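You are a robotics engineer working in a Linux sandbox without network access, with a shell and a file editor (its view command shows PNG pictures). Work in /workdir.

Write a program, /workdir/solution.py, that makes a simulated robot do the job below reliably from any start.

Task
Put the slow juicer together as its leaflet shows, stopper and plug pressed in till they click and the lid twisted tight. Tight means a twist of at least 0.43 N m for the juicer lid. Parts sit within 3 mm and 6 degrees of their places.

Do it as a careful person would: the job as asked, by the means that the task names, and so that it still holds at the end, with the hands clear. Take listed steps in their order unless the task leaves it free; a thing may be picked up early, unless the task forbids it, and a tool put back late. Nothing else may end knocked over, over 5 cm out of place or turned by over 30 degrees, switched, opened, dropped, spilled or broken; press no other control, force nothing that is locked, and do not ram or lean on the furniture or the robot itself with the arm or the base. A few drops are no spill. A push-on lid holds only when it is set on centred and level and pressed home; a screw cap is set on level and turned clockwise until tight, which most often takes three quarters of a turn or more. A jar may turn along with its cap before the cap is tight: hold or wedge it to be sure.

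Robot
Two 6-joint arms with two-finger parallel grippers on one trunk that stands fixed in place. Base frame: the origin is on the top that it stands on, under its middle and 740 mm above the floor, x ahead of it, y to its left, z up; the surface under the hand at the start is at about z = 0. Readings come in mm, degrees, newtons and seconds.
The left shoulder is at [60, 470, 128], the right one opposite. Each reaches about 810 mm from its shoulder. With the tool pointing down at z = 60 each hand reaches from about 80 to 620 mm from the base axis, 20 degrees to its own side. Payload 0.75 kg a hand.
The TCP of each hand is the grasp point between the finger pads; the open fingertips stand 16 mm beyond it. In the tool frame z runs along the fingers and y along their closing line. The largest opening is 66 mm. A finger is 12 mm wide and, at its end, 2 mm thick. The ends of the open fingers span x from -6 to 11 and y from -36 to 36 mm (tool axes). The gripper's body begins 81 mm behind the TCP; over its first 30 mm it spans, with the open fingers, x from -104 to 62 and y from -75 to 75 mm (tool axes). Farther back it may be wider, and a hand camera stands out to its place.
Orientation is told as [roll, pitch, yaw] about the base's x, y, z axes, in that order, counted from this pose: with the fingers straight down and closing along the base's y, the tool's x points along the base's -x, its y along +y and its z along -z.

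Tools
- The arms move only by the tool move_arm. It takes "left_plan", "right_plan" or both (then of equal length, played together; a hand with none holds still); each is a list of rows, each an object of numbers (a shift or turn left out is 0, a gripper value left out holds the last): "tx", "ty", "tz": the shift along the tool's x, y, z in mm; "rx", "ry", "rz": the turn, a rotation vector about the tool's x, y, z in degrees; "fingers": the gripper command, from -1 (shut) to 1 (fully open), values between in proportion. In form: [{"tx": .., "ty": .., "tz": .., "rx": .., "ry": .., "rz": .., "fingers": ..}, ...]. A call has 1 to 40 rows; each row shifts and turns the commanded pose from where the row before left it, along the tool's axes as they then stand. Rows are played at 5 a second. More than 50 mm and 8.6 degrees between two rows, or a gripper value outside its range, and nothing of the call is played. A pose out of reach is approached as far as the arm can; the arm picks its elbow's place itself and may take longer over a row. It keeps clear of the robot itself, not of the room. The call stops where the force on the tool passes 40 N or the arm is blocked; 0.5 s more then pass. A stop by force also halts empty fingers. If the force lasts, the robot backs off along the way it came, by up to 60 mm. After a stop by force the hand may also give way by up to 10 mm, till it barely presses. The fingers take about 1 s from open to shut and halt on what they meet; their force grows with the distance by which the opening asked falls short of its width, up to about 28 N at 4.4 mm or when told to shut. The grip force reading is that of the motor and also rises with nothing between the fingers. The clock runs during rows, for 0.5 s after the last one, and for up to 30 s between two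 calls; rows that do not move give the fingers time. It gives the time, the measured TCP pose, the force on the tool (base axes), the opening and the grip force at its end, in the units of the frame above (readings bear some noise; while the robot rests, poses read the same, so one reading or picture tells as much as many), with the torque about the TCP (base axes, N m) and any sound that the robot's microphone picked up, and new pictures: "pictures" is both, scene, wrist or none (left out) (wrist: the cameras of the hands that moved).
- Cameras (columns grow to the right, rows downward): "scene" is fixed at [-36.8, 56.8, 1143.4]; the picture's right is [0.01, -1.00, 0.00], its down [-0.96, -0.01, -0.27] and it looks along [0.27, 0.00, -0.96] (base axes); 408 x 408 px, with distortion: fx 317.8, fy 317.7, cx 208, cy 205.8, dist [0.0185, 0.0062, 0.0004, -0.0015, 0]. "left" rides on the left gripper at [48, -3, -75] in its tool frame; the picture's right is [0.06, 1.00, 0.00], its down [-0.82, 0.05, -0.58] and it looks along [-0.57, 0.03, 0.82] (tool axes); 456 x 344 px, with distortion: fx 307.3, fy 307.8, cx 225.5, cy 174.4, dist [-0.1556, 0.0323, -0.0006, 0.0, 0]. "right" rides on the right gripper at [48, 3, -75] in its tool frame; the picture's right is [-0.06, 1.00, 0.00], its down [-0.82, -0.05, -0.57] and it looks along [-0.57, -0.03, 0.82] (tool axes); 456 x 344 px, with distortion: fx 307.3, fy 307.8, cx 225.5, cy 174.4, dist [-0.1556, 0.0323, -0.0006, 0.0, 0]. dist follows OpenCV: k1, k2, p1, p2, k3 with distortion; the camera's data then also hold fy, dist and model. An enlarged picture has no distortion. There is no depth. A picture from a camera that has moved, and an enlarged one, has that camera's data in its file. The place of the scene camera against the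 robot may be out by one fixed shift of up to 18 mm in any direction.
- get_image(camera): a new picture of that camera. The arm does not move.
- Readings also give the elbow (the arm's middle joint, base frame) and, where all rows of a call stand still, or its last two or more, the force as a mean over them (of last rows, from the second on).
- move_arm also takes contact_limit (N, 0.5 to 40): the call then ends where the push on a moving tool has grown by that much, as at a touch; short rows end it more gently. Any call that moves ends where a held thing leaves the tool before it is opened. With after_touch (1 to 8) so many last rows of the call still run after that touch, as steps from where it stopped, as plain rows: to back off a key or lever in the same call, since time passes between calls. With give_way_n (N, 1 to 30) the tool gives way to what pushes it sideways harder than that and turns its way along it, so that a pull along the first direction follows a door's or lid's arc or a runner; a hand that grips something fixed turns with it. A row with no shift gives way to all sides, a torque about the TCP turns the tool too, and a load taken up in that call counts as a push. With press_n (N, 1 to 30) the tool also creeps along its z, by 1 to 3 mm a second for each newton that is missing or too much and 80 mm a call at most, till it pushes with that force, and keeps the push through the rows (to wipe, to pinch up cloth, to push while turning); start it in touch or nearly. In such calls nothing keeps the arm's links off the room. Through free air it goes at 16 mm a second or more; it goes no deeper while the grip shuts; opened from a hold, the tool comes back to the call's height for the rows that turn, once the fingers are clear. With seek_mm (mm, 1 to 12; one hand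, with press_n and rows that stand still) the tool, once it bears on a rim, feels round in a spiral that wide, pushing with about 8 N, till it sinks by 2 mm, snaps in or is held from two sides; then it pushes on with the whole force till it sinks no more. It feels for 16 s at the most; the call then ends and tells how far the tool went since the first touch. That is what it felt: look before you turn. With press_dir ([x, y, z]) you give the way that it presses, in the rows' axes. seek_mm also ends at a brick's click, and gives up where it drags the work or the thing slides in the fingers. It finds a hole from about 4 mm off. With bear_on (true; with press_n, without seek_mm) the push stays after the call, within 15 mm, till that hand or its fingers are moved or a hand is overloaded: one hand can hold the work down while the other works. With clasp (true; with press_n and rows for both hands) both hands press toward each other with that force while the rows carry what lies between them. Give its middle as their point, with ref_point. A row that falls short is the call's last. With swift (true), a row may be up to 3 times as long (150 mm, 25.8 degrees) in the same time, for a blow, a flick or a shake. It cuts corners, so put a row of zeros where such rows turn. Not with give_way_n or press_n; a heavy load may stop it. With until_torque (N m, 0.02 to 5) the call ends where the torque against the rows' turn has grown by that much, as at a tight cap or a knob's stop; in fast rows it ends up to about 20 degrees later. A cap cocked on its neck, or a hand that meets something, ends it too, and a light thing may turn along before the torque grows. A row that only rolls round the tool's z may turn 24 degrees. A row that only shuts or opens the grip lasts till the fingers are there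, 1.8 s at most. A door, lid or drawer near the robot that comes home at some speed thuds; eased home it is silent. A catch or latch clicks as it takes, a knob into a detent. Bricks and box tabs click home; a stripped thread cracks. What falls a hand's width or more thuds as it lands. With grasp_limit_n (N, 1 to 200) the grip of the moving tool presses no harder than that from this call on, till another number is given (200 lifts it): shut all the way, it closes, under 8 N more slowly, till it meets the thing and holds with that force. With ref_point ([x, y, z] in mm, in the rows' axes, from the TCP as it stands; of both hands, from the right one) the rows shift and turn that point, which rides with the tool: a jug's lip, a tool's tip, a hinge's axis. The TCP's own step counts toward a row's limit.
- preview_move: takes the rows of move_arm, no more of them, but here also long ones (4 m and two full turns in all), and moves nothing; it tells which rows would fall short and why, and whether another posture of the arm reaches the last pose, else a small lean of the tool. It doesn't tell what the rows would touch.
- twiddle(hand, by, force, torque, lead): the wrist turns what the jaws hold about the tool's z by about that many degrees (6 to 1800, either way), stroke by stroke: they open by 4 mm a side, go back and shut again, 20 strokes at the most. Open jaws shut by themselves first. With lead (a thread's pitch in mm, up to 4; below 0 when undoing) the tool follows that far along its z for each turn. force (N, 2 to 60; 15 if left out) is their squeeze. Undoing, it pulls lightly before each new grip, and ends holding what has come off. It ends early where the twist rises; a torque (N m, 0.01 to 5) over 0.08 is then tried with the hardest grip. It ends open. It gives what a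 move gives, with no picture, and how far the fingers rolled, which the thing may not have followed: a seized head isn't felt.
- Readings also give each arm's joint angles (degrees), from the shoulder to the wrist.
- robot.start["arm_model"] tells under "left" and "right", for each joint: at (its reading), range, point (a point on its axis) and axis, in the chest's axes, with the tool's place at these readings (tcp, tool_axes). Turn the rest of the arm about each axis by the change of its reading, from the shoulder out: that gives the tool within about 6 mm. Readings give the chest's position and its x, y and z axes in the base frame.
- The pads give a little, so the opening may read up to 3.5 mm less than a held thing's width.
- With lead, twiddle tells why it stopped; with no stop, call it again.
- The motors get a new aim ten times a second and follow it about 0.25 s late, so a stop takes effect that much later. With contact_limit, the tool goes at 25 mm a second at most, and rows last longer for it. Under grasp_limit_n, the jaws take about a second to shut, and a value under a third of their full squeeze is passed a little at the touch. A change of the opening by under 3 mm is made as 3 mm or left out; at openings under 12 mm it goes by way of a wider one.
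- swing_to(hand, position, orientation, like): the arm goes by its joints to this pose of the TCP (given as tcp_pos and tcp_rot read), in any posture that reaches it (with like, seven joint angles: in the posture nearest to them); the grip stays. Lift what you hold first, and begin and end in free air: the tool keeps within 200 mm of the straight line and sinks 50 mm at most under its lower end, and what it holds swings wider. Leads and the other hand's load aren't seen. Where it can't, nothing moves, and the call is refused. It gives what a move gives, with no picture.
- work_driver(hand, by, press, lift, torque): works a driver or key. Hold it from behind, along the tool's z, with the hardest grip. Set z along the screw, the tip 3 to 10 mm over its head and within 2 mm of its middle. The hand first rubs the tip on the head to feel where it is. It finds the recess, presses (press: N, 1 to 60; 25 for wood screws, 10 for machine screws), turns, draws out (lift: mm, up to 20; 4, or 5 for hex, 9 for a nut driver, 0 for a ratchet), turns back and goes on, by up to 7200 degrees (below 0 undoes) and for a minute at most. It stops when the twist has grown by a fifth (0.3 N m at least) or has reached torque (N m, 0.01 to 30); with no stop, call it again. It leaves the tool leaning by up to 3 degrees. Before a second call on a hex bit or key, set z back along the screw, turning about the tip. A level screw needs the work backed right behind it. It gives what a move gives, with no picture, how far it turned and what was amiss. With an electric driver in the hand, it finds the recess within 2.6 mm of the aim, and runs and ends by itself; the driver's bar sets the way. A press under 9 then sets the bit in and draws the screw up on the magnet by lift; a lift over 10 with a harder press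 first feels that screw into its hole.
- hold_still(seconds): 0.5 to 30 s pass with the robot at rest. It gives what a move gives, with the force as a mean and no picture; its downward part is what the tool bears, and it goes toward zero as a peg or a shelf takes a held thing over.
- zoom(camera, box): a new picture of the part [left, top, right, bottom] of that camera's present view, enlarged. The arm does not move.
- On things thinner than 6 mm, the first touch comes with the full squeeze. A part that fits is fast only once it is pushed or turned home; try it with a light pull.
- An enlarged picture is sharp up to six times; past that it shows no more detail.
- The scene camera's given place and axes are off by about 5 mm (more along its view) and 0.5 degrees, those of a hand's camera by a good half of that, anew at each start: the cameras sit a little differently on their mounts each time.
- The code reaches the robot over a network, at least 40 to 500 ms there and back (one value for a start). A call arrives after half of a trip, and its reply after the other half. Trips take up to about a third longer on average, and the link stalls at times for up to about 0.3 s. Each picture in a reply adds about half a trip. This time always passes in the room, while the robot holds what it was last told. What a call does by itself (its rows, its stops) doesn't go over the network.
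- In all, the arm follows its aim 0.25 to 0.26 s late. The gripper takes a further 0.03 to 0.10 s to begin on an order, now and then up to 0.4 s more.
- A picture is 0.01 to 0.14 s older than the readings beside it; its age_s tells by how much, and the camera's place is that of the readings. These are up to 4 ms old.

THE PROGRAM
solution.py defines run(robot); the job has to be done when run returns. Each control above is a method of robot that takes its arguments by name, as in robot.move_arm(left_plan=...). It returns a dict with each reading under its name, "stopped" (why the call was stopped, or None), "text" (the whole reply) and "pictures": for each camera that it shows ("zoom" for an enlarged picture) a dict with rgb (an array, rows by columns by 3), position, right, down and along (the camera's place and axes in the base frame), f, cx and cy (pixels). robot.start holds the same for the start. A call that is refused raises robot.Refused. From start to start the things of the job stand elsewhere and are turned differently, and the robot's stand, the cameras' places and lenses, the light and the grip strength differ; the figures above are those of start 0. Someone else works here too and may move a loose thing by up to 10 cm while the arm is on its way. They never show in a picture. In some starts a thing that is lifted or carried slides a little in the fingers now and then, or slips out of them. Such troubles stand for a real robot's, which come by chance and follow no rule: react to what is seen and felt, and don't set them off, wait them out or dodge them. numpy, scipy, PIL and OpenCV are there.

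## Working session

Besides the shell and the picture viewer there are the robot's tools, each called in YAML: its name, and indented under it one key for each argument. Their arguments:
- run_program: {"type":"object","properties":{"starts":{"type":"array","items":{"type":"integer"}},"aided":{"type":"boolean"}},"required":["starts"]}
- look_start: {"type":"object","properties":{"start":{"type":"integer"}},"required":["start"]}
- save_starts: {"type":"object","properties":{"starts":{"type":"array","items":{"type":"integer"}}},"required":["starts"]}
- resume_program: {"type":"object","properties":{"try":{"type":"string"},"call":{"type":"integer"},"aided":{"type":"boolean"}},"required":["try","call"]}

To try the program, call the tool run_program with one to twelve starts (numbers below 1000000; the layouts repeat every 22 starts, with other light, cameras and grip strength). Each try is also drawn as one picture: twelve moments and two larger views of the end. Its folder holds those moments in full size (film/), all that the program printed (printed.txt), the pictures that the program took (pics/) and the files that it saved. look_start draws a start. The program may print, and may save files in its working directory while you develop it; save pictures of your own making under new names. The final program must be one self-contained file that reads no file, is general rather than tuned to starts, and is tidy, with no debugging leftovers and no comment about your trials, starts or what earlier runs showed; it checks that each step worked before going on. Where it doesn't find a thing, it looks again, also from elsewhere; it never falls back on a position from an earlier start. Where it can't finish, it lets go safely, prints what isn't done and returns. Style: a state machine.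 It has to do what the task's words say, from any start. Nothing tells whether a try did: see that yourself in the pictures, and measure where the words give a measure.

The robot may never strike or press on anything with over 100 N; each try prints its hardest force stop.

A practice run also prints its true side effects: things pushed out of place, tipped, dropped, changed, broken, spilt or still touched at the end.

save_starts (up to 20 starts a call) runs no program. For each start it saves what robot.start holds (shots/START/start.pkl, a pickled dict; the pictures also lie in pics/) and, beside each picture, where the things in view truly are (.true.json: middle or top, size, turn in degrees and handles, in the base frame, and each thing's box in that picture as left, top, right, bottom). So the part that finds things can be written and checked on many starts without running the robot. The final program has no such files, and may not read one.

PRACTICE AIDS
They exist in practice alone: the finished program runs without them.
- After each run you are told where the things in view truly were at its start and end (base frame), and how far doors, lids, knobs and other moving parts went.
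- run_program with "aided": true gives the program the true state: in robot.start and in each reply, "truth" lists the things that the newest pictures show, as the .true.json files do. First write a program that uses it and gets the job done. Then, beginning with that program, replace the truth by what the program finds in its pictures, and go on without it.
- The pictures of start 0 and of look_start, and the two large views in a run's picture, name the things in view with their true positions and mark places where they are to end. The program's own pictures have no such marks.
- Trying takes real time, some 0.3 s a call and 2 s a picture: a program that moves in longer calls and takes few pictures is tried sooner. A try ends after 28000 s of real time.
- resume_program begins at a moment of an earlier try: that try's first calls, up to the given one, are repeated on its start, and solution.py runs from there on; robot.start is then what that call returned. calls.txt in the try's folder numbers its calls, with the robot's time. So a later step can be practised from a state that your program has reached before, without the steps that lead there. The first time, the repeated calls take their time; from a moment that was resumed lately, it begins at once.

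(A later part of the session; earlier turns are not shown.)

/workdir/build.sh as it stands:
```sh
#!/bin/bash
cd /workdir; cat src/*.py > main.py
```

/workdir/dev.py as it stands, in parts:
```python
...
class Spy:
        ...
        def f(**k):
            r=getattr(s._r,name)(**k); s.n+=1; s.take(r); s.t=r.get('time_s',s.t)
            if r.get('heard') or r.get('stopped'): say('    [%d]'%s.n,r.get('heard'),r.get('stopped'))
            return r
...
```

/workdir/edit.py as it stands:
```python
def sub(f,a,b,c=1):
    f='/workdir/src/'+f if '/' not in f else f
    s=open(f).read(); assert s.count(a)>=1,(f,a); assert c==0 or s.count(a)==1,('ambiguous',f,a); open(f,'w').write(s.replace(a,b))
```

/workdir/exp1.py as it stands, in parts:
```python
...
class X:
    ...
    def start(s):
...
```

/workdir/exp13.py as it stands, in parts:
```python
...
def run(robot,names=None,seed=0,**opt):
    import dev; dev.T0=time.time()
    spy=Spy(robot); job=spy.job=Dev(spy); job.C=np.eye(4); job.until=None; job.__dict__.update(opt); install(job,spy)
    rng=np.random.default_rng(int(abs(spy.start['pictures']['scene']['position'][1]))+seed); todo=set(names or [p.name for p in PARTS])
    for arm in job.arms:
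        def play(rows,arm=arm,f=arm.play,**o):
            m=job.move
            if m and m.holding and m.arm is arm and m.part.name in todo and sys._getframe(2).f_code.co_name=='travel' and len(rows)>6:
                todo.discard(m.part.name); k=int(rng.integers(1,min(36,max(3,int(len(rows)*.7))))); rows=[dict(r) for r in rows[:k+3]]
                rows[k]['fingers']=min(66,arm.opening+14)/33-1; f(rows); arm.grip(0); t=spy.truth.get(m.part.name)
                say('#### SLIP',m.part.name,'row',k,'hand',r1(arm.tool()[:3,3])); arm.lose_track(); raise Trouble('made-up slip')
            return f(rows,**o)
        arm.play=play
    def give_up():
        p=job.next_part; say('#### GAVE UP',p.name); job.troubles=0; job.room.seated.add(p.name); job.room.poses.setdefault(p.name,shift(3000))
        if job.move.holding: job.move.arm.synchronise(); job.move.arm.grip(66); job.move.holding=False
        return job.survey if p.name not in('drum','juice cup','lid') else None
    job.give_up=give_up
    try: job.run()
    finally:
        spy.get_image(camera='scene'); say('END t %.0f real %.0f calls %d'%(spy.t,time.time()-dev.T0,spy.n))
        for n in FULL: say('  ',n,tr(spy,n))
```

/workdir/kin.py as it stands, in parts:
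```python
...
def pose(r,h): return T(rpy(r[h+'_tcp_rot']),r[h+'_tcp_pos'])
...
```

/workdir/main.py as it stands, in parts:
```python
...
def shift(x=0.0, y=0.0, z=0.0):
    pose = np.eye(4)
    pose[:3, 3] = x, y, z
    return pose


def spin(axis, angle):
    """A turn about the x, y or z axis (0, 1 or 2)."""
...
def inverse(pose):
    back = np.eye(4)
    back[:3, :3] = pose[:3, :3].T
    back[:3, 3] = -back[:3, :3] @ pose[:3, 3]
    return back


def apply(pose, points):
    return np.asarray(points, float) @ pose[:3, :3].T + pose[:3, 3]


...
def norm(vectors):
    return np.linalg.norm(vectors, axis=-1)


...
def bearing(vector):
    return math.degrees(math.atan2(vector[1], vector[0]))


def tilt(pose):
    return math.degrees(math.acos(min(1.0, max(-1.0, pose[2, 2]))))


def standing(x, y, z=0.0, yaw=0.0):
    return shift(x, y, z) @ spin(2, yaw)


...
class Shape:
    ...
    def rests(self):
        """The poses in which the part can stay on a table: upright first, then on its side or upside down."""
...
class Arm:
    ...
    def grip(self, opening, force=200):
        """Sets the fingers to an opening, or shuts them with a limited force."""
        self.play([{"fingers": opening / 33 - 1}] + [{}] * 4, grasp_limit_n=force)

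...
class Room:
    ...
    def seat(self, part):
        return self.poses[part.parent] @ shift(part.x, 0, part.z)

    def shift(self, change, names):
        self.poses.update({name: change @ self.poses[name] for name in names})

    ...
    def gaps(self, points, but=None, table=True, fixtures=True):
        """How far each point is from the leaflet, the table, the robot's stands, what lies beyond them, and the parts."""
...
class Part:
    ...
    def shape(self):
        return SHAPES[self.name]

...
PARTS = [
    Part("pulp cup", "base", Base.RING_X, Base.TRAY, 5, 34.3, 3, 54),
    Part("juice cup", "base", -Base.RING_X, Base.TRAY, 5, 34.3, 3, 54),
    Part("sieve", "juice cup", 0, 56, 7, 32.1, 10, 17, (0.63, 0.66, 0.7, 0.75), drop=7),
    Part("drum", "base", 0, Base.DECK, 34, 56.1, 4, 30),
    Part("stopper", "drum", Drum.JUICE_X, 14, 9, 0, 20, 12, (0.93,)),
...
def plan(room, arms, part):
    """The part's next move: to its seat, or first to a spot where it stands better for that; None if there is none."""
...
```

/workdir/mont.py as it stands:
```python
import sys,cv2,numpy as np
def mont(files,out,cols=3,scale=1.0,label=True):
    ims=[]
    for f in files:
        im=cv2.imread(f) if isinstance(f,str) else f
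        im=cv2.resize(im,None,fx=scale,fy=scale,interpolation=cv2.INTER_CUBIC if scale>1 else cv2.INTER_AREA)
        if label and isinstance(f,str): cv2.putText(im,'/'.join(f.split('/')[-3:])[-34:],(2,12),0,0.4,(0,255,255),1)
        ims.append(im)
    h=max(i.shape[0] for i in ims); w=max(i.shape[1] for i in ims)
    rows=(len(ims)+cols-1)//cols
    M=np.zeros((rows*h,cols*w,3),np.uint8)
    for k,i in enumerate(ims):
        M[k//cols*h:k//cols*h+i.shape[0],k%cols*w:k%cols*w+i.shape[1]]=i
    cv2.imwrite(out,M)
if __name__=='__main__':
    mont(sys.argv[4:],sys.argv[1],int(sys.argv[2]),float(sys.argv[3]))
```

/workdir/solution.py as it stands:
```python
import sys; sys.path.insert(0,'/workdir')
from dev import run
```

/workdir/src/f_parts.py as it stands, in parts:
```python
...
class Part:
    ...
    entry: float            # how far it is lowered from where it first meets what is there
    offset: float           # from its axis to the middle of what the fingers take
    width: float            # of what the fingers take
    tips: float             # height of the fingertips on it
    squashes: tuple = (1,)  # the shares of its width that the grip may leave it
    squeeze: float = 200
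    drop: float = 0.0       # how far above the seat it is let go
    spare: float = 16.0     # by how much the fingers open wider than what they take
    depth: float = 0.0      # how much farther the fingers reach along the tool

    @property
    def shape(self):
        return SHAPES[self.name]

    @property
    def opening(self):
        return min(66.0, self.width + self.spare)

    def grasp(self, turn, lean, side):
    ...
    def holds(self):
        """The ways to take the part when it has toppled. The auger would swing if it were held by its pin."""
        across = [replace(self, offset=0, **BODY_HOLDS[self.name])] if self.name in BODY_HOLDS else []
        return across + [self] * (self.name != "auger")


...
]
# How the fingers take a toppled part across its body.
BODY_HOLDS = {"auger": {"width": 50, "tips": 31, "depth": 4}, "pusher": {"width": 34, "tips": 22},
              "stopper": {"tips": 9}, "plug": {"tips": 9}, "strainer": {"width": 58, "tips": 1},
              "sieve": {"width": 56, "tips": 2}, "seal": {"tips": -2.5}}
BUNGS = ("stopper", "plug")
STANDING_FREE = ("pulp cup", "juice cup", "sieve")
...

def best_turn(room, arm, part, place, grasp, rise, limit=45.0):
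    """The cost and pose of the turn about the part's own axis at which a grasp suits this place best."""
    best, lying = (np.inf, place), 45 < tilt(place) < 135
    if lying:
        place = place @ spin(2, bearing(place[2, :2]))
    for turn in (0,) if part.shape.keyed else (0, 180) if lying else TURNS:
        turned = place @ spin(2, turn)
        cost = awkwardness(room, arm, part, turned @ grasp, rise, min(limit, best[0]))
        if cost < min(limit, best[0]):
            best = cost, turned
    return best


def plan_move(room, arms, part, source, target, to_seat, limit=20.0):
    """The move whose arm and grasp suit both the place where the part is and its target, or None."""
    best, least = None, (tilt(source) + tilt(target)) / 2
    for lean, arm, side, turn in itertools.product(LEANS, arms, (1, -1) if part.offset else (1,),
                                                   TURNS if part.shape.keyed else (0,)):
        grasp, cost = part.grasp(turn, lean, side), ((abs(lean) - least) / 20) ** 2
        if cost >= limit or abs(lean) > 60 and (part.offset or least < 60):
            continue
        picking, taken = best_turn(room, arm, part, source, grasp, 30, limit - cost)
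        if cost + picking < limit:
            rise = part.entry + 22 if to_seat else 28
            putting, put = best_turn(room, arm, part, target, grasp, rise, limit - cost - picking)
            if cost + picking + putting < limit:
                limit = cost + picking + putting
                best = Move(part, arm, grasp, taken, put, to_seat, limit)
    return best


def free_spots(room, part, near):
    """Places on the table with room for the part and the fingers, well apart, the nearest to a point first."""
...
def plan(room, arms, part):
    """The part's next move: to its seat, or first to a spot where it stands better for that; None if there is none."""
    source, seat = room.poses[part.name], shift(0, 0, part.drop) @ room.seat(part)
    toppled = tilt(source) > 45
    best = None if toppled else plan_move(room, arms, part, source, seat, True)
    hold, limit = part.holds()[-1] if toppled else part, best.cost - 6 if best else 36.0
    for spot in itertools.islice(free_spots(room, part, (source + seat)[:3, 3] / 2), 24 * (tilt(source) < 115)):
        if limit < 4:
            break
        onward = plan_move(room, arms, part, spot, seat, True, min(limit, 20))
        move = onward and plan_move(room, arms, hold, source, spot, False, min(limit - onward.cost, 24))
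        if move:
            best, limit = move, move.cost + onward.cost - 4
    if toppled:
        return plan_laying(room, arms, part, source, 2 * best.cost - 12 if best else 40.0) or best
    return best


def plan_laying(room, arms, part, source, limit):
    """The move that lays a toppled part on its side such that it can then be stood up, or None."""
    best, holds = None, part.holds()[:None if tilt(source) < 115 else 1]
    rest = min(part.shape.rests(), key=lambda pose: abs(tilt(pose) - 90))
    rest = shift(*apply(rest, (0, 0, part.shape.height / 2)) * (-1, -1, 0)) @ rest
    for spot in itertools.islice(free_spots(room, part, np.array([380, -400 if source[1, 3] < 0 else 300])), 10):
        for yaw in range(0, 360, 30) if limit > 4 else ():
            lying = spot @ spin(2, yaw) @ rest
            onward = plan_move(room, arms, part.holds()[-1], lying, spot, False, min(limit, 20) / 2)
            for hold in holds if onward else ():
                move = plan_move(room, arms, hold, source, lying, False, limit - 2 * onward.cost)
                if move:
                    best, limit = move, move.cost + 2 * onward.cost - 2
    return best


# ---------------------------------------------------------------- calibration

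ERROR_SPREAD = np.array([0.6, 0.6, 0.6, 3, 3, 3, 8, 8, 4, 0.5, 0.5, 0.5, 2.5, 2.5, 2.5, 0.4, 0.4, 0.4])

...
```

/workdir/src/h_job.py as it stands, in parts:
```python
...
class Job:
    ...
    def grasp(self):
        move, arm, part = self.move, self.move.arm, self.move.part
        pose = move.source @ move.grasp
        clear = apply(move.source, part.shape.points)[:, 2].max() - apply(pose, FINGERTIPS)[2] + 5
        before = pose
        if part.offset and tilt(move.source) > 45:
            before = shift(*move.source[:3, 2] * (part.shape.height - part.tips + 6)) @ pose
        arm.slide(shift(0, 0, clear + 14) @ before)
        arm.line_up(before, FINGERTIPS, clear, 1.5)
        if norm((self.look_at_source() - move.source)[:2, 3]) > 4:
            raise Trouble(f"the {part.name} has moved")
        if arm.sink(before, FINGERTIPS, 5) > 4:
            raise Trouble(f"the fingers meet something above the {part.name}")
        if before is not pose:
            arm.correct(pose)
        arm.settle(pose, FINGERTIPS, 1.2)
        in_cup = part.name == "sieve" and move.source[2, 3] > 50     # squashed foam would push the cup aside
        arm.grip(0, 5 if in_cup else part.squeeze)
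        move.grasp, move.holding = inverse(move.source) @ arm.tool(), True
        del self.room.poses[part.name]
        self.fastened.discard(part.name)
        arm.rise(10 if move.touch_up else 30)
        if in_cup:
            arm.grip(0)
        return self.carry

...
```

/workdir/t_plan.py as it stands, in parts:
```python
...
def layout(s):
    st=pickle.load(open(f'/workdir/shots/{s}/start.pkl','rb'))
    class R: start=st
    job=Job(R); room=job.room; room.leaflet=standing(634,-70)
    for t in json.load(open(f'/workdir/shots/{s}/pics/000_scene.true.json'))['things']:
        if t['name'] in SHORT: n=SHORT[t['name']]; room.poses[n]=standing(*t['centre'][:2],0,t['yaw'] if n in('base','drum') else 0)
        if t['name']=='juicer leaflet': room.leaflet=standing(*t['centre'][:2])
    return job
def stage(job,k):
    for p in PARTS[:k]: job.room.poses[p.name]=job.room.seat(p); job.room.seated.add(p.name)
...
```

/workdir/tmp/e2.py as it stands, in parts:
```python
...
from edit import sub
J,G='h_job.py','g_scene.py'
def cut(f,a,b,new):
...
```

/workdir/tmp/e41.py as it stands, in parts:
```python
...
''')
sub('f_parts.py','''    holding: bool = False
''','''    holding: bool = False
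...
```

```bash
cd /workdir && cat t_plan.py; cat dbg.py | head -40; python - <<'E'
import sys; sys.path.insert(0,'/workdir')
from main import *
for p in PARTS: print(p.name,[round(tilt(r)) for r in p.shape.rests()])
E
python tmp/b13.py runs/038_* | cut -c1-330
```

```text
# offline: parts displaced as by the mover; how does the planner cope
import os; os.environ['OMP_NUM_THREADS']=os.environ['OPENBLAS_NUM_THREADS']='1'
from dbg import *
import json,sys,time
SHORT={v:k for k,v in FULL.items()}
def layout(s):
    st=pickle.load(open(f'/workdir/shots/{s}/start.pkl','rb'))
    class R: start=st
    job=Job(R); room=job.room; room.leaflet=standing(634,-70)
    for t in json.load(open(f'/workdir/shots/{s}/pics/000_scene.true.json'))['things']:
        if t['name'] in SHORT: n=SHORT[t['name']]; room.poses[n]=standing(*t['centre'][:2],0,t['yaw'] if n in('base','drum') else 0)
        if t['name']=='juicer leaflet': room.leaflet=standing(*t['centre'][:2])
    return job
def stage(job,k):
    for p in PARTS[:k]: job.room.poses[p.name]=job.room.seat(p); job.room.seated.add(p.name)
def displaced(job,part,rng,tight):
    room=job.room; P=room.poses[part.name]
    for _ in range(300):
        a=rng.uniform(0,6.3); Q=shift(*rng.uniform(45,100)*np.array([np.cos(a),np.sin(a)]))@P
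        pts=apply(Q,part.shape.points); g=room.gaps(pts*(1,1,0)+(0,0,8),part.name,table=False).min()
        if g>4 and (g<tight or _>150): return Q,g
    return P,99
if __name__=='__main__':
  rng=np.random.default_rng(int(sys.argv[1])); t00=time.time(); n=0
  while time.time()-t00<float(sys.argv[2]):
    s,k=rng.integers(12),rng.integers(13); job=layout(s); part=PARTS[k]
    if job.missing: continue
    stage(job,k); Q,g=displaced(job,part,rng,rng.choice([12,999])); job.room.poses[part.name]=Q; t0=time.time(); m=plan(job.room,job.arms,part); n+=1
    if not m or m.cost>8:
        gap=m and job.room.clearance(m.arm,[m.arm.reach(m.source@m.grasp)],hand_points(part.opening),part.name)
        near=sorted((round(norm((P-Q)[:2,3])-SHAPES[n_].radius-part.shape.radius),n_) for n_,P in job.room.poses.items() if n_!=part.name and n_ not in job.room.seated and n_!='base')[:2]
        print(s,part.name,Q[:2,3].round(),'g%.0f'%g,near,m and '%s lean %.0f cost %.1f seat %s gap %.1f'%(m.arm.side,180-tilt(m.grasp),m.cost,m.to_seat,gap),'%.0fs'%(time.time()-t0),flush=True)
  print('total',n)
from main import *
import pickle,glob
from mont import mont
np.set_printoptions(suppress=True,precision=2,linewidth=200)
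FULL={'base':'juicer base','pulp cup':'pulp cup','juice cup':'juice cup','sieve':'foam sieve','drum':'juicer drum','stopper':'drip stopper','plug':'pulp plug','seal':'shaft seal','cage':'wiper cage','strainer':'juice strainer','auger':'juicer auger','lid':'juicer lid','hopper':'feed hopper','pusher':'food pusher'}
def tpose(t): return standing(t['centre'][0],t['centre'][1],0,t['yaw'])
def draw(pic,items,blockers=(),k=2,edges=False,text=''):
    im=(255*(pic.rgb[...,::-1]/255.)**.75).astype(np.uint8)
    if edges: im[pic.edge_distance.min(0)==0]=(255,128,0)
    im=cv2.resize(im,None,fx=k,fy=k)
    for shape,pose,col in items:
        P,_=outline(pic,shape,pose,blockers)
        if len(P):
            for u in pic.project(apply(pose,P)): cv2.circle(im,(int(round((u[0]+.5)*k-.5)),int(round((u[1]+.5)*k-.5))),1,col,-1)
    cv2.putText(im,text,(3,im.shape[0]-6),0,.28*k,(0,255,255),1)
    return im
def wrap(a): return (a+180.)%360.-180.
pulp cup [0, 180, 88]
juice cup [0, 180, 88]
sieve [0, 180, 90]
drum [0]
stopper [0, 180, 70, 90]
plug [0, 180, 70, 90]
seal [0, 180, 90]
cage [0, 96, 180]
strainer [0, 180, 77]
auger [0, 135, 180, 77]
lid [0, 92, 126, 180]
hopper [0, 180]
pusher [0, 180, 84]
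## runs/038_start1
 !carry right arm falls short !carry pulp cup doesn't show in fingers !carry pulp cup doesn't show in fingers !put_aside pulp cup has to be taken anew i3(0.61 231 -573 z-18 t87/88) !choose no arm can take pulp cup i3(0.61 231 -573 z-18 t87/87) !choose no arm can take pulp cup i3(0.60 231 -573 z-18 t87/88) !choose no arm can take
drum h231: !recover left arm does not reach there S !search drum is nowhere to be seen S i3(0.16 450 -78 z-38 t90/7 e139) !inspect drum is not where it seemed to be S i3(0.26 450 -78 z-38 t90/2 e131) !inspect drum is not where it seemed to be S !search drum is nowhere to be seen S !search drum is nowhere to be seen S !search dru
END t 2164 real 2399 calls 621 |base T[320 -70] z0 |pulp cup T[231 -573] z-18 tilt 87 |juice cup T[321 63] z12 |sieve T[323 62] z68 |drum T[450 -78] z-38 tilt 90 |stopper T[192 -138] z0 |plug T[80 -243] z0 |seal T[49 126] z0 |cage T[423 -332] z0 |strainer T[585 -383] z0 |auger T[529 -491] z0 |lid T[275 244] z0 |hopper T[497 -187
## runs/038_start4
 !carry right arm falls short !carry pulp cup doesn't show in fingers !carry pulp cup doesn't show in fingers !put_aside pulp cup has to be taken anew i3(0.63 355 -525 z-13 t87/87) Rr60 !carry right arm falls short !carry juice cup doesn't show in fingers !carry juice cup doesn't show in fingers !recover right arm does not reach
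END t 277 real 338 calls 160 |base T[289 -67] z0 |pulp cup T[295 -199] z12 |juice cup T[189 67] z-12 tilt 87 |sieve T[119 -164] z0 |drum T[454 179] z0 |stopper T[409 -12] z0 |plug T[487 20] z0 |seal T[163 -9] z0 |cage T[320 -349] z0 |strainer T[613 -373] z0 |auger T[475 -465] z0 |lid T[191 239] z0 |hopper T[471 -191] z0 |pusher 
## runs/038_start6
 !carry right arm falls short !carry pulp cup doesn't show in fingers !carry pulp cup doesn't show in fingers !put_aside pulp cup has to be taken anew S i3(0.26 445 -702 z-12 t87/89 e534) !inspect pulp cup is not where it seemed to be S i3(0.30 445 -702 z-12 t87/90 e531) !choose no arm can take pulp cup S i3(0.29 445 -702 z-12 t
END t 2139 real 2356 calls 738 |base T[308 -78] z0 |pulp cup T[445 -702] z-12 tilt 87 |juice cup T[316 53] z12 |sieve T[314 53] z68 |drum T[401 9] z-20 tilt 59 |stopper T[115 -6] z0 |plug T[77 -107] z0 |seal T[168 23] z0 |cage T[382 -337] z0 |strainer T[582 -395] z0 |auger T[457 -447] z0 |lid T[231 205] z0 |hopper T[463 -217] z0
## runs/038_start8
 !carry right arm falls short !carry pulp cup doesn't show in fingers !carry pulp cup doesn't show in fingers !put_aside pulp cup has to be taken anew i3(0.70 480 -356 z-10 t87/88) Rr60 !grasp fingers meet something above pulp cup Rr60 !carry right arm falls short !carry juice cup doesn't show in fingers !carry juice cup doesn't
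sieve h177: S i3(0.82 240 34 z-11 t21/21) !carry left arm falls short !carry drum doesn't show in fingers !carry drum doesn't show in fingers !put_aside drum has to be taken anew i3(0.78 472 198 z0 t0/0) !carry left arm falls short !carry stopper doesn't show in fingers !carry stopper doesn't show in fingers !put_aside stopper h
END t 3161 real 3147 calls 1649 |base T[320 -70] z0 |pulp cup T[320 -203] z12 |juice cup T[319 62] z12 |sieve T[320 63] z68 |drum T[320 -71] z105 |stopper T[322 7] z119 |plug T[170 -359] z0 tilt 180 |seal T[321 -70] z110 |cage T[320 -71] z110 |strainer T[321 -71] z110 |auger T[320 -70] z120 |lid T[320 -71] z145 |hopper T[490 -18
```

```bash
cd /workdir && cat > t_top.py <<'E'
# offline: toppled parts; does the planner get them to the seat
from t_plan import *
def dropped(job,part,rest,rng):
    room=job.room; P=room.poses[part.name]; S=room.seat(part)
    for _ in range(500):
        c=P[:3,3]+rng.uniform(0,.5)*(S-P)[:3,3]+rng.normal(size=3)*(110 if 'cup' in part.name else 45)
        Q=standing(c[0],c[1],0,rng.uniform(0,360))@shift(*apply(rest,(0,0,part.shape.height/2))*(-1,-1,0))@rest
        pts=apply(Q,part.shape.points); g=room.gaps(pts,part.name,table=False).min()
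        if g>2 and c[0]>0: return Q,g
    return P,99
if __name__=='__main__':
  rng=np.random.default_rng(int(sys.argv[1])); t00=time.time()
  cases=[(k,r) for k,p in enumerate(PARTS) for r in p.shape.rests()[1:] if k and (len(sys.argv)<4 or p.name in sys.argv[3:]) and not(k==1 and tilt(r)>170)]
  while time.time()-t00<float(sys.argv[2]):
   for i in rng.permutation(len(cases)):
    k,rest=cases[i]; s=rng.integers(12); job=layout(s); part=PARTS[k]
    if job.missing or time.time()-t00>float(sys.argv[2]): continue
    stage(job,k); Q,g=dropped(job,part,rest,rng); job.room.poses[part.name]=Q; t0=time.time(); out=''
    for _ in range(5):
        m=plan(job.room,job.arms,part)
        if not m: out+=' NONE'; break
        out+=' %s%.0f/%.0f->%s'%(m.arm.side[0],180-tilt(m.grasp),m.cost,'seat' if m.to_seat else '%.0f'%tilt(m.target))
        if m.to_seat: break
        job.room.poses[part.name]=m.target
    print(part.name,'%03.0f'%tilt(rest),s,Q[:2,3].round(),'g%.0f'%g,out,'%.0fs'%(time.time()-t0),flush=True)
E
(python t_top.py 1 500 > tmp/top1.txt &  python t_top.py 2 500 > tmp/top2.txt; wait); sort tmp/top1.txt tmp/top2.txt
```

```text
auger 077 0 [ 546. -447.] g127  r75/0->77 r40/1->0 r0/0->seat 2s
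auger 077 1 [ 444. -407.] g139  r50/1->0 r0/0->seat 0s
auger 077 10 [ 377. -419.] g159  r40/1->0 r0/0->seat 0s
auger 077 11 [ 316. -337.] g79  r40/1->0 r0/0->seat 0s
auger 077 4 [ 417. -409.] g113  r60/2->0 r0/0->seat 0s
auger 077 4 [ 452. -357.] g103  r50/3->0 r0/0->seat 0s
auger 077 6 [ 350. -409.] g128  r40/1->0 r0/0->seat 0s
auger 077 7 [ 551. -398.] g132  r40/1->0 r10/0->seat 0s
auger 135 0 [ 458. -352.] g53  r105/1->77 r40/1->0 r0/0->seat 0s
auger 135 10 [ 390. -370.] g107  r120/2->77 r40/1->0 r0/0->seat 0s
auger 135 11 [ 462. -267.] g10  r105/11->77 r40/1->0 r0/0->seat 9s
auger 135 2 [ 541. -396.] g103  r105/2->77 r40/1->0 r10/0->seat 0s
auger 135 6 [ 402. -335.] g33  r105/1->77 r40/1->0 r0/0->seat 0s
auger 135 6 [ 461. -380.] g116  r105/1->77 r40/1->0 r0/0->seat 0s
auger 180 1 [ 443. -416.] g145  r120/3->77 r40/1->0 r0/0->seat 1s
auger 180 10 [ 331. -302.] g29  r120/3->77 r40/1->0 r0/0->seat 1s
auger 180 3 [ 436. -343.] g73  r120/3->77 r40/1->0 r0/0->seat 1s
auger 180 4 [ 481. -363.] g80  r135/2->77 r40/1->0 r0/0->seat 1s
auger 180 5 [ 300. -255.] g9  r135/2->77 r40/1->0 r0/0->seat 1s
auger 180 5 [ 413. -316.] g24  r135/2->77 r40/1->0 r0/0->seat 1s
auger 180 7 [ 551. -322.] g48  r135/3->77 r40/1->0 r10/0->seat 1s
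cage 096 0 [ 330. -284.] g17  r50/1->0 r0/4->seat 1s
cage 096 0 [ 363. -340.] g50  r60/5->0 r0/4->seat 11s
cage 096 1 [ 388. -300.] g18  r50/3->0 r0/4->seat 1s
cage 096 11 [ 400. -324.] g35  r60/3->0 r0/4->seat 1s
cage 096 2 [ 392. -300.] g20  r50/3->0 r0/4->seat 1s
cage 096 3 [ 404. -299.] g44  r60/3->0 r0/4->seat 1s
cage 096 4 [ 408. -248.] g5  r50/3->0 r0/4->seat 2s
cage 180 1 [ 363. -346.] g48  NONE 11s
cage 180 1 [ 428. -349.] g57  NONE 12s
cage 180 10 [ 120. -198.] g80  NONE 13s
cage 180 3 [ 421. -296.] g7  NONE 14s
cage 180 4 [ 357. -331.] g40  NONE 12s
cage 180 6 [ 427. -330.] g22  NONE 13s
cage 180 9 [ 456. -418.] g104  NONE 11s
cage 180 9 [ 513. -525.] g22  NONE 12s
hopper 180 0 [ 472. -173.] g17  NONE 9s
hopper 180 1 [443. -89.] g3  NONE 10s
hopper 180 5 [ 415. -201.] g17  NONE 10s
hopper 180 5 [ 424. -106.] g22  NONE 11s
hopper 180 6 [ 431. -156.] g9  NONE 10s
hopper 180 7 [ 541. -153.] g2  NONE 9s
hopper 180 8 [449. -32.] g9  NONE 9s
hopper 180 8 [458. -71.] g18  NONE 10s
juice cup 088 0 [ 303. -378.] g24  r50/2->0 r10/0->seat 0s
juice cup 088 1 [ 300. -465.] g66  r50/1->0 r10/0->seat 0s
juice cup 088 2 [ 139. -386.] g17  r50/1->0 l0/0->seat 0s
juice cup 088 2 [ 177. -194.] g9  r40/3->0 l0/0->seat 0s
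juice cup 088 5 [ 239. -301.] g6  r40/1->0 r10/1->seat 0s
juice cup 088 6 [ 249. -395.] g41  r40/1->0 r10/0->seat 0s
juice cup 088 9 [ 333. -533.] g45  r50/2->0 r20/1->seat 0s
lid 092 0 [347. 258.] g63  l60/6->0 l30/3->seat 2s
lid 092 1 [317. 271.] g75  l60/6->0 l30/3->seat 2s
lid 092 10 [249. 170.] g6  l60/2->0 r20/1->seat 0s
lid 092 3 [192. 104.] g6  l90/0->92 l50/1->0 l30/3->seat 2s
lid 092 3 [93. 77.] g39  l50/2->0 r20/1->seat 0s
lid 092 5 [241. 282.] g92  l50/1->0 l20/2->seat 0s
lid 092 8 [181. 153.] g31  l90/0->92 l50/1->0 l30/3->seat 3s
lid 092 9 [399. 204.] g14  l90/4->92 l50/1->0 l30/4->seat 5s
lid 126 0 [497. 214.] g39  l105/0->92 l50/1->0 l30/3->seat 0s
lid 126 11 [171. 248.] g88  l105/0->92 l50/1->0 l30/3->seat 0s
lid 126 2 [252. 220.] g50  l120/1->92 l50/1->0 l40/5->seat 0s
lid 126 2 [300. 224.] g65  l105/1->92 l50/1->0 l40/5->seat 0s
lid 126 3 [ 67. 159.] g63  l105/0->92 l50/1->0 l30/3->seat 0s
lid 126 4 [199. 183.] g36  l105/1->92 l50/1->0 l30/3->seat 0s
lid 126 7 [320. 275.] g91  l105/0->92 l50/1->0 l30/3->seat 0s
lid 126 7 [377. 249.] g63  l120/1->92 l50/1->0 l30/3->seat 0s
lid 180 0 [330. 213.] g51  l135/2->92 l50/1->0 l30/3->seat 1s
lid 180 4 [146. 196.] g61  l135/2->92 l50/1->0 l30/3->seat 1s
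lid 180 5 [220. 207.] g44  l135/2->92 l50/1->0 l20/2->seat 1s
lid 180 7 [306. 366.] g19  l135/2->92 l50/1->0 l30/3->seat 1s
lid 180 7 [359. 240.] g55  l135/2->92 l50/1->0 l30/3->seat 0s
lid 180 8 [179. 146.] g44  l135/2->92 l50/1->0 l30/3->seat 1s
plug 070 1 [  81. -246.] g101  r50/2->0 r10/0->seat 0s
plug 070 1 [ 156. -172.] g82  r30/1->0 r10/1->seat 0s
plug 070 10 [155. -95.] g31  r90/1->90 r40/3->0 r0/0->seat 6s
plug 070 11 [ 258. -311.] g50  r50/3->0 r0/0->seat 0s
plug 070 2 [258.   3.] g17  NONE 13s
plug 070 5 [ 160. -124.] g34  r90/6->90 r40/4->0 r0/0->seat 9s
plug 070 6 [ 88. -45.] g33  r105/3->90 r50/2->0 r0/0->seat 9s
plug 070 8 [ 182. -323.] g76  r30/1->0 r0/0->seat 0s
plug 090 1 [ 139. -231.] g108  r50/2->0 r10/0->seat 0s
plug 090 10 [230. -55.] g8  NONE 12s
plug 090 11 [ 242. -278.] g19  r90/1->90 r40/3->0 r0/0->seat 6s
plug 090 11 [ 262. -334.] g55  r50/4->0 r0/0->seat 0s
plug 090 11 [ 315. -293.] g25  r50/5->0 r0/0->seat 0s
plug 090 2 [269.  20.] g4  l135/12->90 l50/2->0 r30/3->seat 17s
plug 090 3 [  90. -364.] g9  r50/1->0 r0/0->seat 0s
plug 180 1 [ 165. -230.] g69  r135/5->90 r40/3->0 r0/0->seat 8s
plug 180 11 [ 167. -366.] g35  r135/8->90 r40/2->0 r0/0->seat 9s
plug 180 11 [ 254. -280.] g16  r135/8->90 r40/2->0 r0/0->seat 14s
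plug 180 11 [ 256. -363.] g67  r135/7->90 r40/2->0 r0/0->seat 11s
plug 180 3 [ 227. -274.] g17  r135/5->90 r50/3->0 r0/0->seat 14s
plug 180 5 [  70. -194.] g122  r135/4->90 r50/2->0 r0/0->seat 10s
plug 180 6 [145.  -3.] g8  r150/17->90 r50/3->0 r0/0->seat 17s
plug 180 7 [255.  32.] g2  NONE 14s
pusher 084 1 [132.  52.] g80  l40/3->0 r20/1->seat 1s
pusher 084 11 [146.  52.] g42  l90/0->84 l40/1->0 l40/7->seat 4s
pusher 084 11 [195.  29.] g23  l105/20->84 l40/1->0 l40/7->seat 16s
pusher 084 3 [147. -47.] g56  r90/1->84 r40/1->0 r20/1->seat 4s
pusher 084 4 [112.  -6.] g42  l60/6->0 r20/1->seat 1s
pusher 084 4 [134.  -5.] g9  r105/2->84 r40/1->0 r20/1->seat 5s
pusher 084 8 [119. -19.] g62  l50/7->0 r20/1->seat 4s
pusher 084 9 [276. 179.] g27  l40/1->0 r30/2->seat 0s
pusher 180 1 [108.  22.] g41  l135/3->84 l40/1->0 r30/3->seat 2s
pusher 180 10 [ 197. -109.] g33  r120/3->84 r40/1->0 r20/1->seat 3s
pusher 180 11 [215.  10.] g14  l135/3->84 l40/1->0 l40/7->seat 2s
pusher 180 2 [126.  78.] g79  l120/4->84 l40/1->0 r40/5->seat 2s
pusher 180 2 [205.   7.] g72  l135/3->84 l40/1->0 r40/7->seat 2s
pusher 180 3 [178.  76.] g51  l135/3->84 l40/1->0 r30/3->seat 3s
pusher 180 3 [206. -39.] g25  r135/2->84 r50/1->0 r20/1->seat 3s
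pusher 180 7 [230.  12.] g26  l135/3->84 l40/1->0 l40/6->seat 2s
seal 090 0 [ 196. -170.] g38  r60/5->90 r40/4->0 r10/2->seat 14s
seal 090 1 [183. 136.] g8  NONE 19s
seal 090 10 [ 120. -157.] g58  r75/1->90 r50/5->0 r10/2->seat 14s
seal 090 10 [ 138. -147.] g74  r75/1->90 r50/5->0 r10/2->seat 12s
seal 090 4 [165.  81.] g30  l90/4->90 l40/2->0 l20/5->seat 17s
seal 090 4 [168.  11.] g31  l105/16->90 l40/2->0 l20/5->seat 20s
seal 090 5 [ 372. -174.] g8  NONE 13s
seal 090 6 [201. -35.] g35  r75/3->90 r40/4->0 r10/2->seat 14s
seal 180 10 [210. -59.] g26  NONE 14s
seal 180 11 [215.  -7.] g15  NONE 14s
seal 180 3 [ 105. -101.] g86  r135/7->90 r50/3->0 r0/1->seat 17s
seal 180 4 [197.  -8.] g5  NONE 9s
seal 180 7 [116.   5.] g58  NONE 11s
seal 180 8 [ 167. -138.] g69  r135/7->90 r50/3->0 r0/1->seat 9s
seal 180 8 [218. -73.] g18  r135/7->90 r50/3->0 r0/1->seat 8s
seal 180 8 [218. -88.] g18  r135/7->90 r50/3->0 r0/1->seat 8s
sieve 090 2 [ 253. -152.] g13  r105/2->90 r40/1->0 r20/1->seat 7s
sieve 090 5 [ 131. -224.] g38  r40/4->0 r10/1->seat 1s
sieve 090 5 [ 172. -182.] g32  r20/8->0 l0/0->seat 1s
sieve 090 7 [197. -91.] g49  r60/6->0 l0/0->seat 0s
sieve 090 8 [ 207. -152.] g5  r90/0->90 r50/4->0 r10/1->seat 3s
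sieve 090 9 [ 239. -100.] g12  r120/6->90 r40/1->0 r20/1->seat 12s
sieve 180 0 [188.  51.] g23  l135/2->90 l40/2->0 l0/0->seat 6s
sieve 180 11 [ 142. -125.] g19  r135/2->90 r50/2->0 r10/1->seat 4s
sieve 180 4 [ 139. -100.] g42  r135/2->90 r40/1->0 r10/0->seat 8s
sieve 180 5 [  85. -255.] g79  r135/1->90 r40/1->0 r10/1->seat 5s
sieve 180 5 [ 118. -262.] g55  r135/1->90 r40/1->0 r10/1->seat 6s
sieve 180 8 [ 189. -235.] g22  r135/1->90 r50/1->0 r10/1->seat 5s
sieve 180 9 [ 162. -229.] g90  r135/2->90 r40/1->0 r20/1->seat 2s
sieve 180 9 [ 236. -162.] g16  r135/2->90 r40/1->0 r20/1->seat 2s
stopper 070 0 [227. 120.] g17  l40/1->0 l10/1->seat 1s
stopper 070 10 [206.  93.] g35  l60/8->0 l10/1->seat 6s
stopper 070 2 [ 462. -131.] g14  r60/6->90 r50/1->0 r20/4->seat 13s
stopper 070 2 [ 528. -125.] g5  NONE 12s
stopper 070 3 [414. 143.] g20  l90/1->90 l40/1->0 l10/1->seat 4s
stopper 070 4 [369.   6.] g5  l60/27->90 l50/1->0 l10/0->seat 15s
stopper 070 8 [205. -59.] g39  r40/2->0 l20/3->seat 2s
stopper 090 0 [136. 131.] g108  l75/2->90 l50/3->0 l20/2->seat 6s
stopper 090 0 [194. 101.] g48  l60/5->0 l10/1->seat 1s
stopper 090 11 [438. -14.] g30  NONE 9s
stopper 090 11 [440. -52.] g36  NONE 9s
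stopper 090 3 [341. 162.] g47  l75/1->90 l40/1->0 l10/1->seat 5s
stopper 090 6 [201.  -1.] g19  r105/6->90 r50/2->0 r10/2->seat 13s
stopper 090 7 [220. -95.] g43  NONE 17s
stopper 090 8 [177. -60.] g29  NONE 9s
stopper 180 1 [ 138. -130.] g100  r135/8->90 r50/2->0 r10/2->seat 13s
stopper 180 1 [ 155. -175.] g77  r135/7->90 r50/2->0 r10/2->seat 11s
stopper 180 1 [145. -65.] g93  r135/9->90 r50/2->0 r10/2->seat 13s
stopper 180 2 [479. -37.] g18  NONE 18s
stopper 180 3 [421.  79.] g19  l135/7->90 l40/2->0 l10/1->seat 20s
stopper 180 4 [438.  40.] g29  l135/7->90 l40/2->0 l10/0->seat 14s
stopper 180 7 [231. -21.] g32  r135/8->90 r40/2->0 r20/5->seat 19s
stopper 180 8 [230. -94.] g8  r135/8->90 r50/2->0 r10/2->seat 9s
strainer 077 1 [ 582. -297.] g14  r50/1->0 r0/2->seat 1s
strainer 077 2 [ 515. -316.] g18  r50/2->0 r0/2->seat 1s
strainer 077 5 [ 345. -294.] g6  r50/1->0 r0/2->seat 1s
strainer 077 5 [ 422. -363.] g16  r40/1->0 r0/2->seat 1s
strainer 077 5 [ 484. -417.] g67  r40/1->0 r0/2->seat 1s
strainer 077 7 [485.  31.] g9  l105/5->77 l30/1->0 l30/4->seat 15s
strainer 077 8 [ 474. -134.] g23  r50/1->0 r0/2->seat 1s
strainer 077 9 [ 503. -301.] g4  r50/2->0 r0/2->seat 1s
strainer 180 0 [460. -36.] g27  r120/4->77 r40/1->0 r0/2->seat 3s
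strainer 180 1 [ 482. -269.] g14  r120/3->77 r40/1->0 r0/2->seat 2s
strainer 180 10 [ 373. -402.] g40  r135/3->77 r50/1->0 r0/2->seat 2s
strainer 180 2 [ 592. -399.] g39  r120/4->77 r40/1->0 r0/2->seat 2s
strainer 180 5 [ 492. -351.] g38  r120/2->77 r50/1->0 r0/2->seat 2s
strainer 180 9 [ 619. -374.] g58  r135/2->77 r50/1->0 r0/2->seat 2s
strainer 180 9 [ 646. -362.] g46  r120/3->77 r40/1->0 r0/2->seat 2s
strainer 180 9 [ 652. -362.] g45  r120/3->77 r40/1->0 r0/2->seat 2s
```

```bash
cd /workdir; nproc; grep -H "^END" runs/048*/log.txt runs/039*/log.txt; ls -l --time-style=full-iso runs/048*/solution.py runs/048*/printed.txt runs/039*/solution.py runs/039*/printed.txt | awk '{print $7,$9}' | cut -c1-8,19-
```

```text
2
runs/048_start112/log.txt:END t 1221 real 1746 calls 662
runs/048_start114/log.txt:END t 1025 real 1396 calls 624
runs/048_start118/log.txt:END t 1258 real 1915 calls 674
runs/048_start47/log.txt:END t 1242 real 1940 calls 435
runs/048_start69/log.txt:END t 1863 real 2514 calls 839
runs/048_start97/log.txt:END t 1100 real 1514 calls 666
runs/039_start27/log.txt:END t 1485 real 1655 calls 736
runs/039_start28/log.txt:END t 1472 real 1614 calls 695
runs/039_start29/log.txt:END t 1262 real 1217 calls 550
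runs/039_start30/log.txt:END t 1179 real 1455 calls 693
runs/039_start31/log.txt:END t 1210 real 1278 calls 649
runs/039_start32/log.txt:END t 1233 real 1378 calls 681
runs/039_start33/log.txt:END t 1353 real 1494 calls 760
runs/039_start44/log.txt:END t 1607 real 1854 calls 964
01:18:08 runs/039_start27/printed.txt
01:01:22 runs/039_start27/solution.py
01:20:09 runs/039_start28/printed.txt
01:01:22 runs/039_start28/solution.py
01:21:41 runs/039_start29/printed.txt
01:01:22 runs/039_start29/solution.py
01:01:23 runs/039_start30/printed.txt
01:01:22 runs/039_start30/solution.py
01:01:08 runs/039_start31/printed.txt
01:01:08 runs/039_start31/solution.py
01:07:15 runs/039_start32/printed.txt
01:01:08 runs/039_start32/solution.py
01:14:41 runs/039_start33/printed.txt
01:01:07 runs/039_start33/solution.py
01:30:05 runs/039_start44/printed.txt
01:01:07 runs/039_start44/solution.py
04:30:09 runs/048_start112/printed.txt
04:10:56 runs/048_start112/solution.py
04:11:24 runs/048_start114/printed.txt
04:11:23 runs/048_start114/solution.py
04:43:19 runs/048_start118/printed.txt
04:11:22 runs/048_start118/solution.py
04:43:18 runs/048_start47/printed.txt
04:10:58 runs/048_start47/solution.py
04:39:35 runs/048_start69/printed.txt
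04:10:59 runs/048_start69/solution.py
04:10:59 runs/048_start97/printed.txt
04:10:58 runs/048_start97/solution.py
```

```bash
cd /workdir && cat > tmp/e1.py <<'E'
import sys; sys.path.insert(0,'/workdir')
from edit import sub
sub('f_parts.py','''    depth: float = 0.0      # how much farther the fingers reach along the tool
''','''    depth: float = 0.0      # how much farther the fingers reach along the tool
    leans: tuple = None     # the least and most that the tool may lean against the part's axis
''')
sub('f_parts.py','''        across = [replace(self, offset=0, **BODY_HOLDS[self.name])] if self.name in BODY_HOLDS else []
        return across + [self] * (self.name != "auger")
''','''        other = [replace(self, **{"offset": 0, **OTHER_HOLDS[self.name]})] if self.name in OTHER_HOLDS else []
        return other + [self] * (self.name != "auger")
''')
sub('f_parts.py','''# How the fingers take a toppled part across its body.
BODY_HOLDS = {"auger": {"width": 50, "tips": 31, "depth": 4}, "pusher": {"width": 34, "tips": 22},
              "stopper": {"tips": 9}, "plug": {"tips": 9}, "strainer": {"width": 58, "tips": 1},
              "sieve": {"width": 56, "tips": 2}, "seal": {"tips": -2.5}}
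''','''# How else the fingers take a toppled part: across its body, or by its lower end.
OTHER_HOLDS = {"auger": {"width": 50, "tips": 31, "depth": 4}, "pusher": {"width": 34, "tips": 22},
               "stopper": {"tips": 9}, "plug": {"tips": 9}, "strainer": {"width": 58, "tips": 1},
               "sieve": {"width": 56, "tips": 2}, "seal": {"tips": -2.5}, "hopper": {"width": 52, "tips": 0},
               "cage": {"offset": 47.75, "width": 9.5, "tips": -1, "leans": (120, 150)}}
''')
sub('f_parts.py','''    best, least = None, (tilt(source) + tilt(target)) / 2
''','''    best, least = None, (tilt(source) + tilt(target)) / 2
    low, high = part.leans or (0, 60 if part.offset or least < 60 else 150)
''')
sub('f_parts.py','''        if cost >= limit or abs(lean) > 60 and (part.offset or least < 60):
''','''        if cost >= limit or not low <= abs(lean) <= high:
''')
sub('f_parts.py','''    if toppled:
        return plan_laying(room, arms, part, source, 2 * best.cost - 12 if best else 40.0) or best
    return best
''','''    if toppled:
        best = plan_laying(room, arms, part, source, 2 * best.cost - 12 if best else 40.0) or best
    if toppled and part.shape.bound < 20 and (not best or best.cost > 9):
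        best = plan_lifting_out(room, arms, part, source, best.cost - 6 if best else 36.0) or best
    return best


def roomy_spots(room, part, source):
    """Free spots on the part's side of the table, where the hand can lean far."""
    return itertools.islice(free_spots(room, part, np.array([380, -400 if source[1, 3] < 0 else 300])), 10)


def plan_lifting_out(room, arms, part, source, limit):
    """The move that takes a small toppled part out of a narrow place just as it lies, or None."""
    bottom = apply(source, part.shape.points)[:, 2].min()
    place = standing(*apply(source, (0, 0, part.shape.height / 2))[:2], bottom, bearing(source[:, 2]))
    hold = replace(part, tips=3, width=2 * part.shape.bound, spare=9, squashes=(1,))
    for spot in roomy_spots(room, part, source):
        move = norm((spot - place)[:2, 3]) > 60 and plan_move(room, arms, hold, place, spot, False, limit)
        if move:
            lie = inverse(move.source) @ source
            return replace(move, grasp=inverse(lie) @ move.grasp, source=source, target=move.target @ lie)
    return None
''')
sub('f_parts.py','''    rest = min(part.shape.rests(), key=lambda pose: abs(tilt(pose) - 90))
''','''    tipped = shift(0, 0, -apply(spin(1, 70), part.shape.points)[:, 2].min()) @ spin(1, 70)
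    rest = min(part.shape.rests() + [tipped], key=lambda pose: abs(tilt(pose) - 90))
''')
sub('f_parts.py','''    for spot in itertools.islice(free_spots(room, part, np.array([380, -400 if source[1, 3] < 0 else 300])), 10):
        for yaw''','''    for spot in roomy_spots(room, part, source):
        for yaw''')
sub('h_job.py','''        if part.offset and tilt(move.source) > 45:
''','''        if part.offset and 45 < tilt(move.source) < 135:
''')
E
python tmp/e1.py && ./build.sh && grep -n "best_turn" src/h_job.py; (python t_top.py 1 300 hopper cage seal > tmp/top1.txt &  python t_top.py 2 300 stopper plug > tmp/top2.txt; wait); sort tmp/top1.txt tmp/top2.txt | grep -v "cage 096"
```

```text
347:            cost, move.target = best_turn(self.room, arm, part, move.target, move.grasp, move.entry + 22)
431:        turns = (best_turn(self.room, arm, part, spot, move.grasp, 45, 15) for spot in spots)
cage 180 1 [ 407. -360.] g64  r135/1->96 r50/1->0 r0/4->seat 1s
cage 180 11 [ 442. -309.] g18  r135/2->96 r50/2->0 r0/4->seat 2s
cage 180 7 [ 480. -348.] g47  r135/1->96 r50/1->0 r0/4->seat 1s
cage 180 8 [ 361. -374.] g12  r135/1->96 r50/2->0 r0/4->seat 2s
cage 180 9 [ 399. -356.] g30  r135/1->96 r50/1->0 r0/4->seat 2s
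cage 180 9 [ 455. -521.] g27  r135/1->96 r50/1->0 r0/4->seat 1s
hopper 180 1 [ 474. -177.] g15  r120/3->70 r40/1->0 r10/0->seat 14s
hopper 180 10 [ 486. -138.] g3  r135/3->70 r40/1->0 r10/0->seat 2s
hopper 180 7 [ 498. -116.] g26  r120/3->70 r40/1->0 r20/1->seat 1s
hopper 180 9 [ 449. -300.] g9  r120/3->70 r40/1->0 r10/1->seat 2s
hopper 180 9 [ 483. -188.] g2  r135/3->70 r40/1->0 r10/1->seat 2s
plug 070 1 [  54. -251.] g94  r75/0->90 r40/4->0 r0/0->seat 5s
plug 070 2 [263.  32.] g27  l40/9->0 r20/2->seat 6s
plug 070 9 [244.  50.] g20  l90/1->90 l50/1->0 r10/1->seat 8s
plug 090 0 [ 124. -177.] g17  r90/1->90 r50/2->0 r0/0->seat 6s
plug 090 0 [ 144. -234.] g43  r40/4->0 r10/0->seat 0s
plug 090 1 [ 135. -206.] g106  r60/4->0 r10/1->seat 0s
plug 090 2 [227. -39.] g70  r90/1->90 r40/4->0 r0/0->seat 6s
plug 180 11 [ 321. -300.] g5  r170/3->180 r135/7->90 r40/2->0 r0/0->seat 22s
plug 180 2 [157.  12.] g42  l170/2->180 l170/2->180 l170/2->180 l170/2->180 l170/2->180 66s
plug 180 5 [ 192. -126.] g3  r135/5->90 r50/2->0 r0/0->seat 11s
plug 180 8 [ 216. -404.] g55  r135/5->90 r50/2->0 r0/0->seat 7s
seal 090 1 [171.  -3.] g63  r105/1->90 r40/4->0 r10/2->seat 15s
seal 090 10 [ 204. -175.] g30  r120/6->90 r50/4->0 r10/2->seat 16s
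seal 090 4 [137. -21.] g44  r90/2->90 r75/3->90 r50/3->0 r10/2->seat 22s
seal 090 5 [ 449. -128.] g48  r90/0->90 r50/4->0 r0/1->seat 11s
seal 090 5 [ 450. -152.] g16  r90/2->90 r75/5->90 r50/4->0 r0/1->seat 28s
seal 090 8 [ 198. -115.] g36  r95/5->90 r93/3->90 r60/7->90 r50/3->0 r0/1->seat 31s
seal 180 0 [ 143. -202.] g54  r135/7->90 r40/4->0 r10/2->seat 13s
seal 180 11 [117. -30.] g32  r170/2->180 r135/9->90 r50/3->0 r0/2->seat 21s
seal 180 2 [ 460. -100.] g6  r160/26->180 r135/7->90 r50/3->0 r10/2->seat 34s
seal 180 4 [146. -36.] g57  r135/9->90 r40/8->0 r0/1->seat 17s
seal 180 7 [120.  22.] g51  l170/7->180 l135/6->90 l40/4->0 l30/5->seat 33s
seal 180 7 [184. 100.] g32  l135/7->90 l40/4->0 l30/5->seat 17s
stopper 070 11 [440. -46.] g49  r73/11->70 r50/6->0 r10/2->seat 12s
stopper 070 4 [439. -80.] g45  r70/2->70 r50/6->0 r10/1->seat 9s
stopper 070 5 [153. 107.] g15  l78/2->70 l30/3->0 l20/2->seat 21s
stopper 070 6 [137. -30.] g26  r75/1->90 r40/4->0 r10/1->seat 9s
stopper 090 0 [181. 145.] g72  l75/2->90 l50/3->0 l20/2->seat 5s
stopper 090 1 [ 193. -158.] g36  r93/2->90 r40/4->0 r10/2->seat 16s
stopper 090 2 [488. -47.] g11  NONE 19s
stopper 090 9 [147.  34.] g81  l90/1->90 l40/2->0 l20/2->seat 9s
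stopper 180 1 [ 163. -109.] g75  r135/8->90 r50/2->0 r10/2->seat 14s
stopper 180 11 [434.  12.] g39  l135/8->90 l50/1->0 l10/0->seat 17s
stopper 180 4 [455.  11.] g9  l170/3->180 l135/7->90 l40/2->0 l10/0->seat 28s
stopper 180 5 [137. -62.] g44  r135/9->90 r40/3->0 r10/3->seat 14s
```

```bash
cd /workdir && cat > tmp/e1.py <<'E'
import sys; sys.path.insert(0,'/workdir')
from edit import sub
sub('f_parts.py','''    bottom = apply(source, part.shape.points)[:, 2].min()
''','''    source, bottom = rolled(source), apply(source, part.shape.points)[:, 2].min()
''')
sub('f_parts.py','''    for spot in roomy_spots(room, part, source):
        move = norm((spot - place)[:2, 3]) > 60 and plan_move(room, arms, hold, place, spot, False, limit)
''','''    for spot in itertools.takewhile(lambda spot: norm((spot - place)[:2, 3]) > 40, roomy_spots(room, part, source)):
        move = plan_move(room, arms, hold, place, spot, False, limit)
''')
sub('f_parts.py','''def best_turn(room, arm, part, place, grasp, rise, limit=45.0):
    """The cost and pose of the turn about the part's own axis at which a grasp suits this place best."""
    best, lying = (np.inf, place), 45 < tilt(place) < 135
    if lying:
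        place = place @ spin(2, bearing(place[2, :2]))
''','''def rolled(pose):
    """The pose of a round part turned about its axis till its y axis is level."""
    return pose @ spin(2, bearing(pose[2, :2]))


def best_turn(room, arm, part, place, grasp, rise, limit=45.0):
    """The cost and pose of the turn about the part's own axis at which a grasp suits this place best."""
    best, lying = (np.inf, place), 45 < tilt(place) < 135
    if lying:
        place = rolled(place)
''')
sub('f_parts.py','''(not best or best.cost > 9)''','''(not best or best.cost > 11)''')
sub('./exp13.py','''k=int(rng.integers(1,min(36,max(3,int(len(rows)*.7)))))''','''k=int(rng.integers(1,min(18,max(3,int(len(rows)*.7)))))''')
sub('./exp13.py','''; f(rows); arm.grip(0);''','''; arm.exact=False; f(rows); arm.grip(0);''')
sub('./exp13.py','''todo=set(names or [p.name for p in PARTS])''','''todo=set(names or [p.name for p in PARTS if rng.random()<{'pulp cup':.15,'juice cup':.15,'drum':.2,'auger':.7,'lid':.6,'hopper':.6,'cage':.5,'pusher':.5}.get(p.name,.3)])''')
sub('./exp13.py','''rng=np.random.default_rng(int(abs(spy.start['pictures']['scene']['position'][1]))+seed)''','''rng=np.random.default_rng(int(abs(10*spy.start['pictures']['scene']['position'][1]))+seed)''')
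E
python tmp/e1.py && ./build.sh && python lint.py; printf "import sys; sys.path.insert(0,'/workdir')\nfrom exp13 import run\n" > solution.py; timeout 100 python t_top.py 3 30 seal
```

```text
unused local arc in __init__
unused local x in __init__
unused local random in route
unused globals set()
unused attrs {'remedy'}
long [1567]
seal 090 1 [104.  75.] g42  l90/3->90 l50/2->0 l30/6->seat 23s
seal 180 7 [107. 205.] g157  l135/6->90 l40/4->0 l30/5->seat 20s
```

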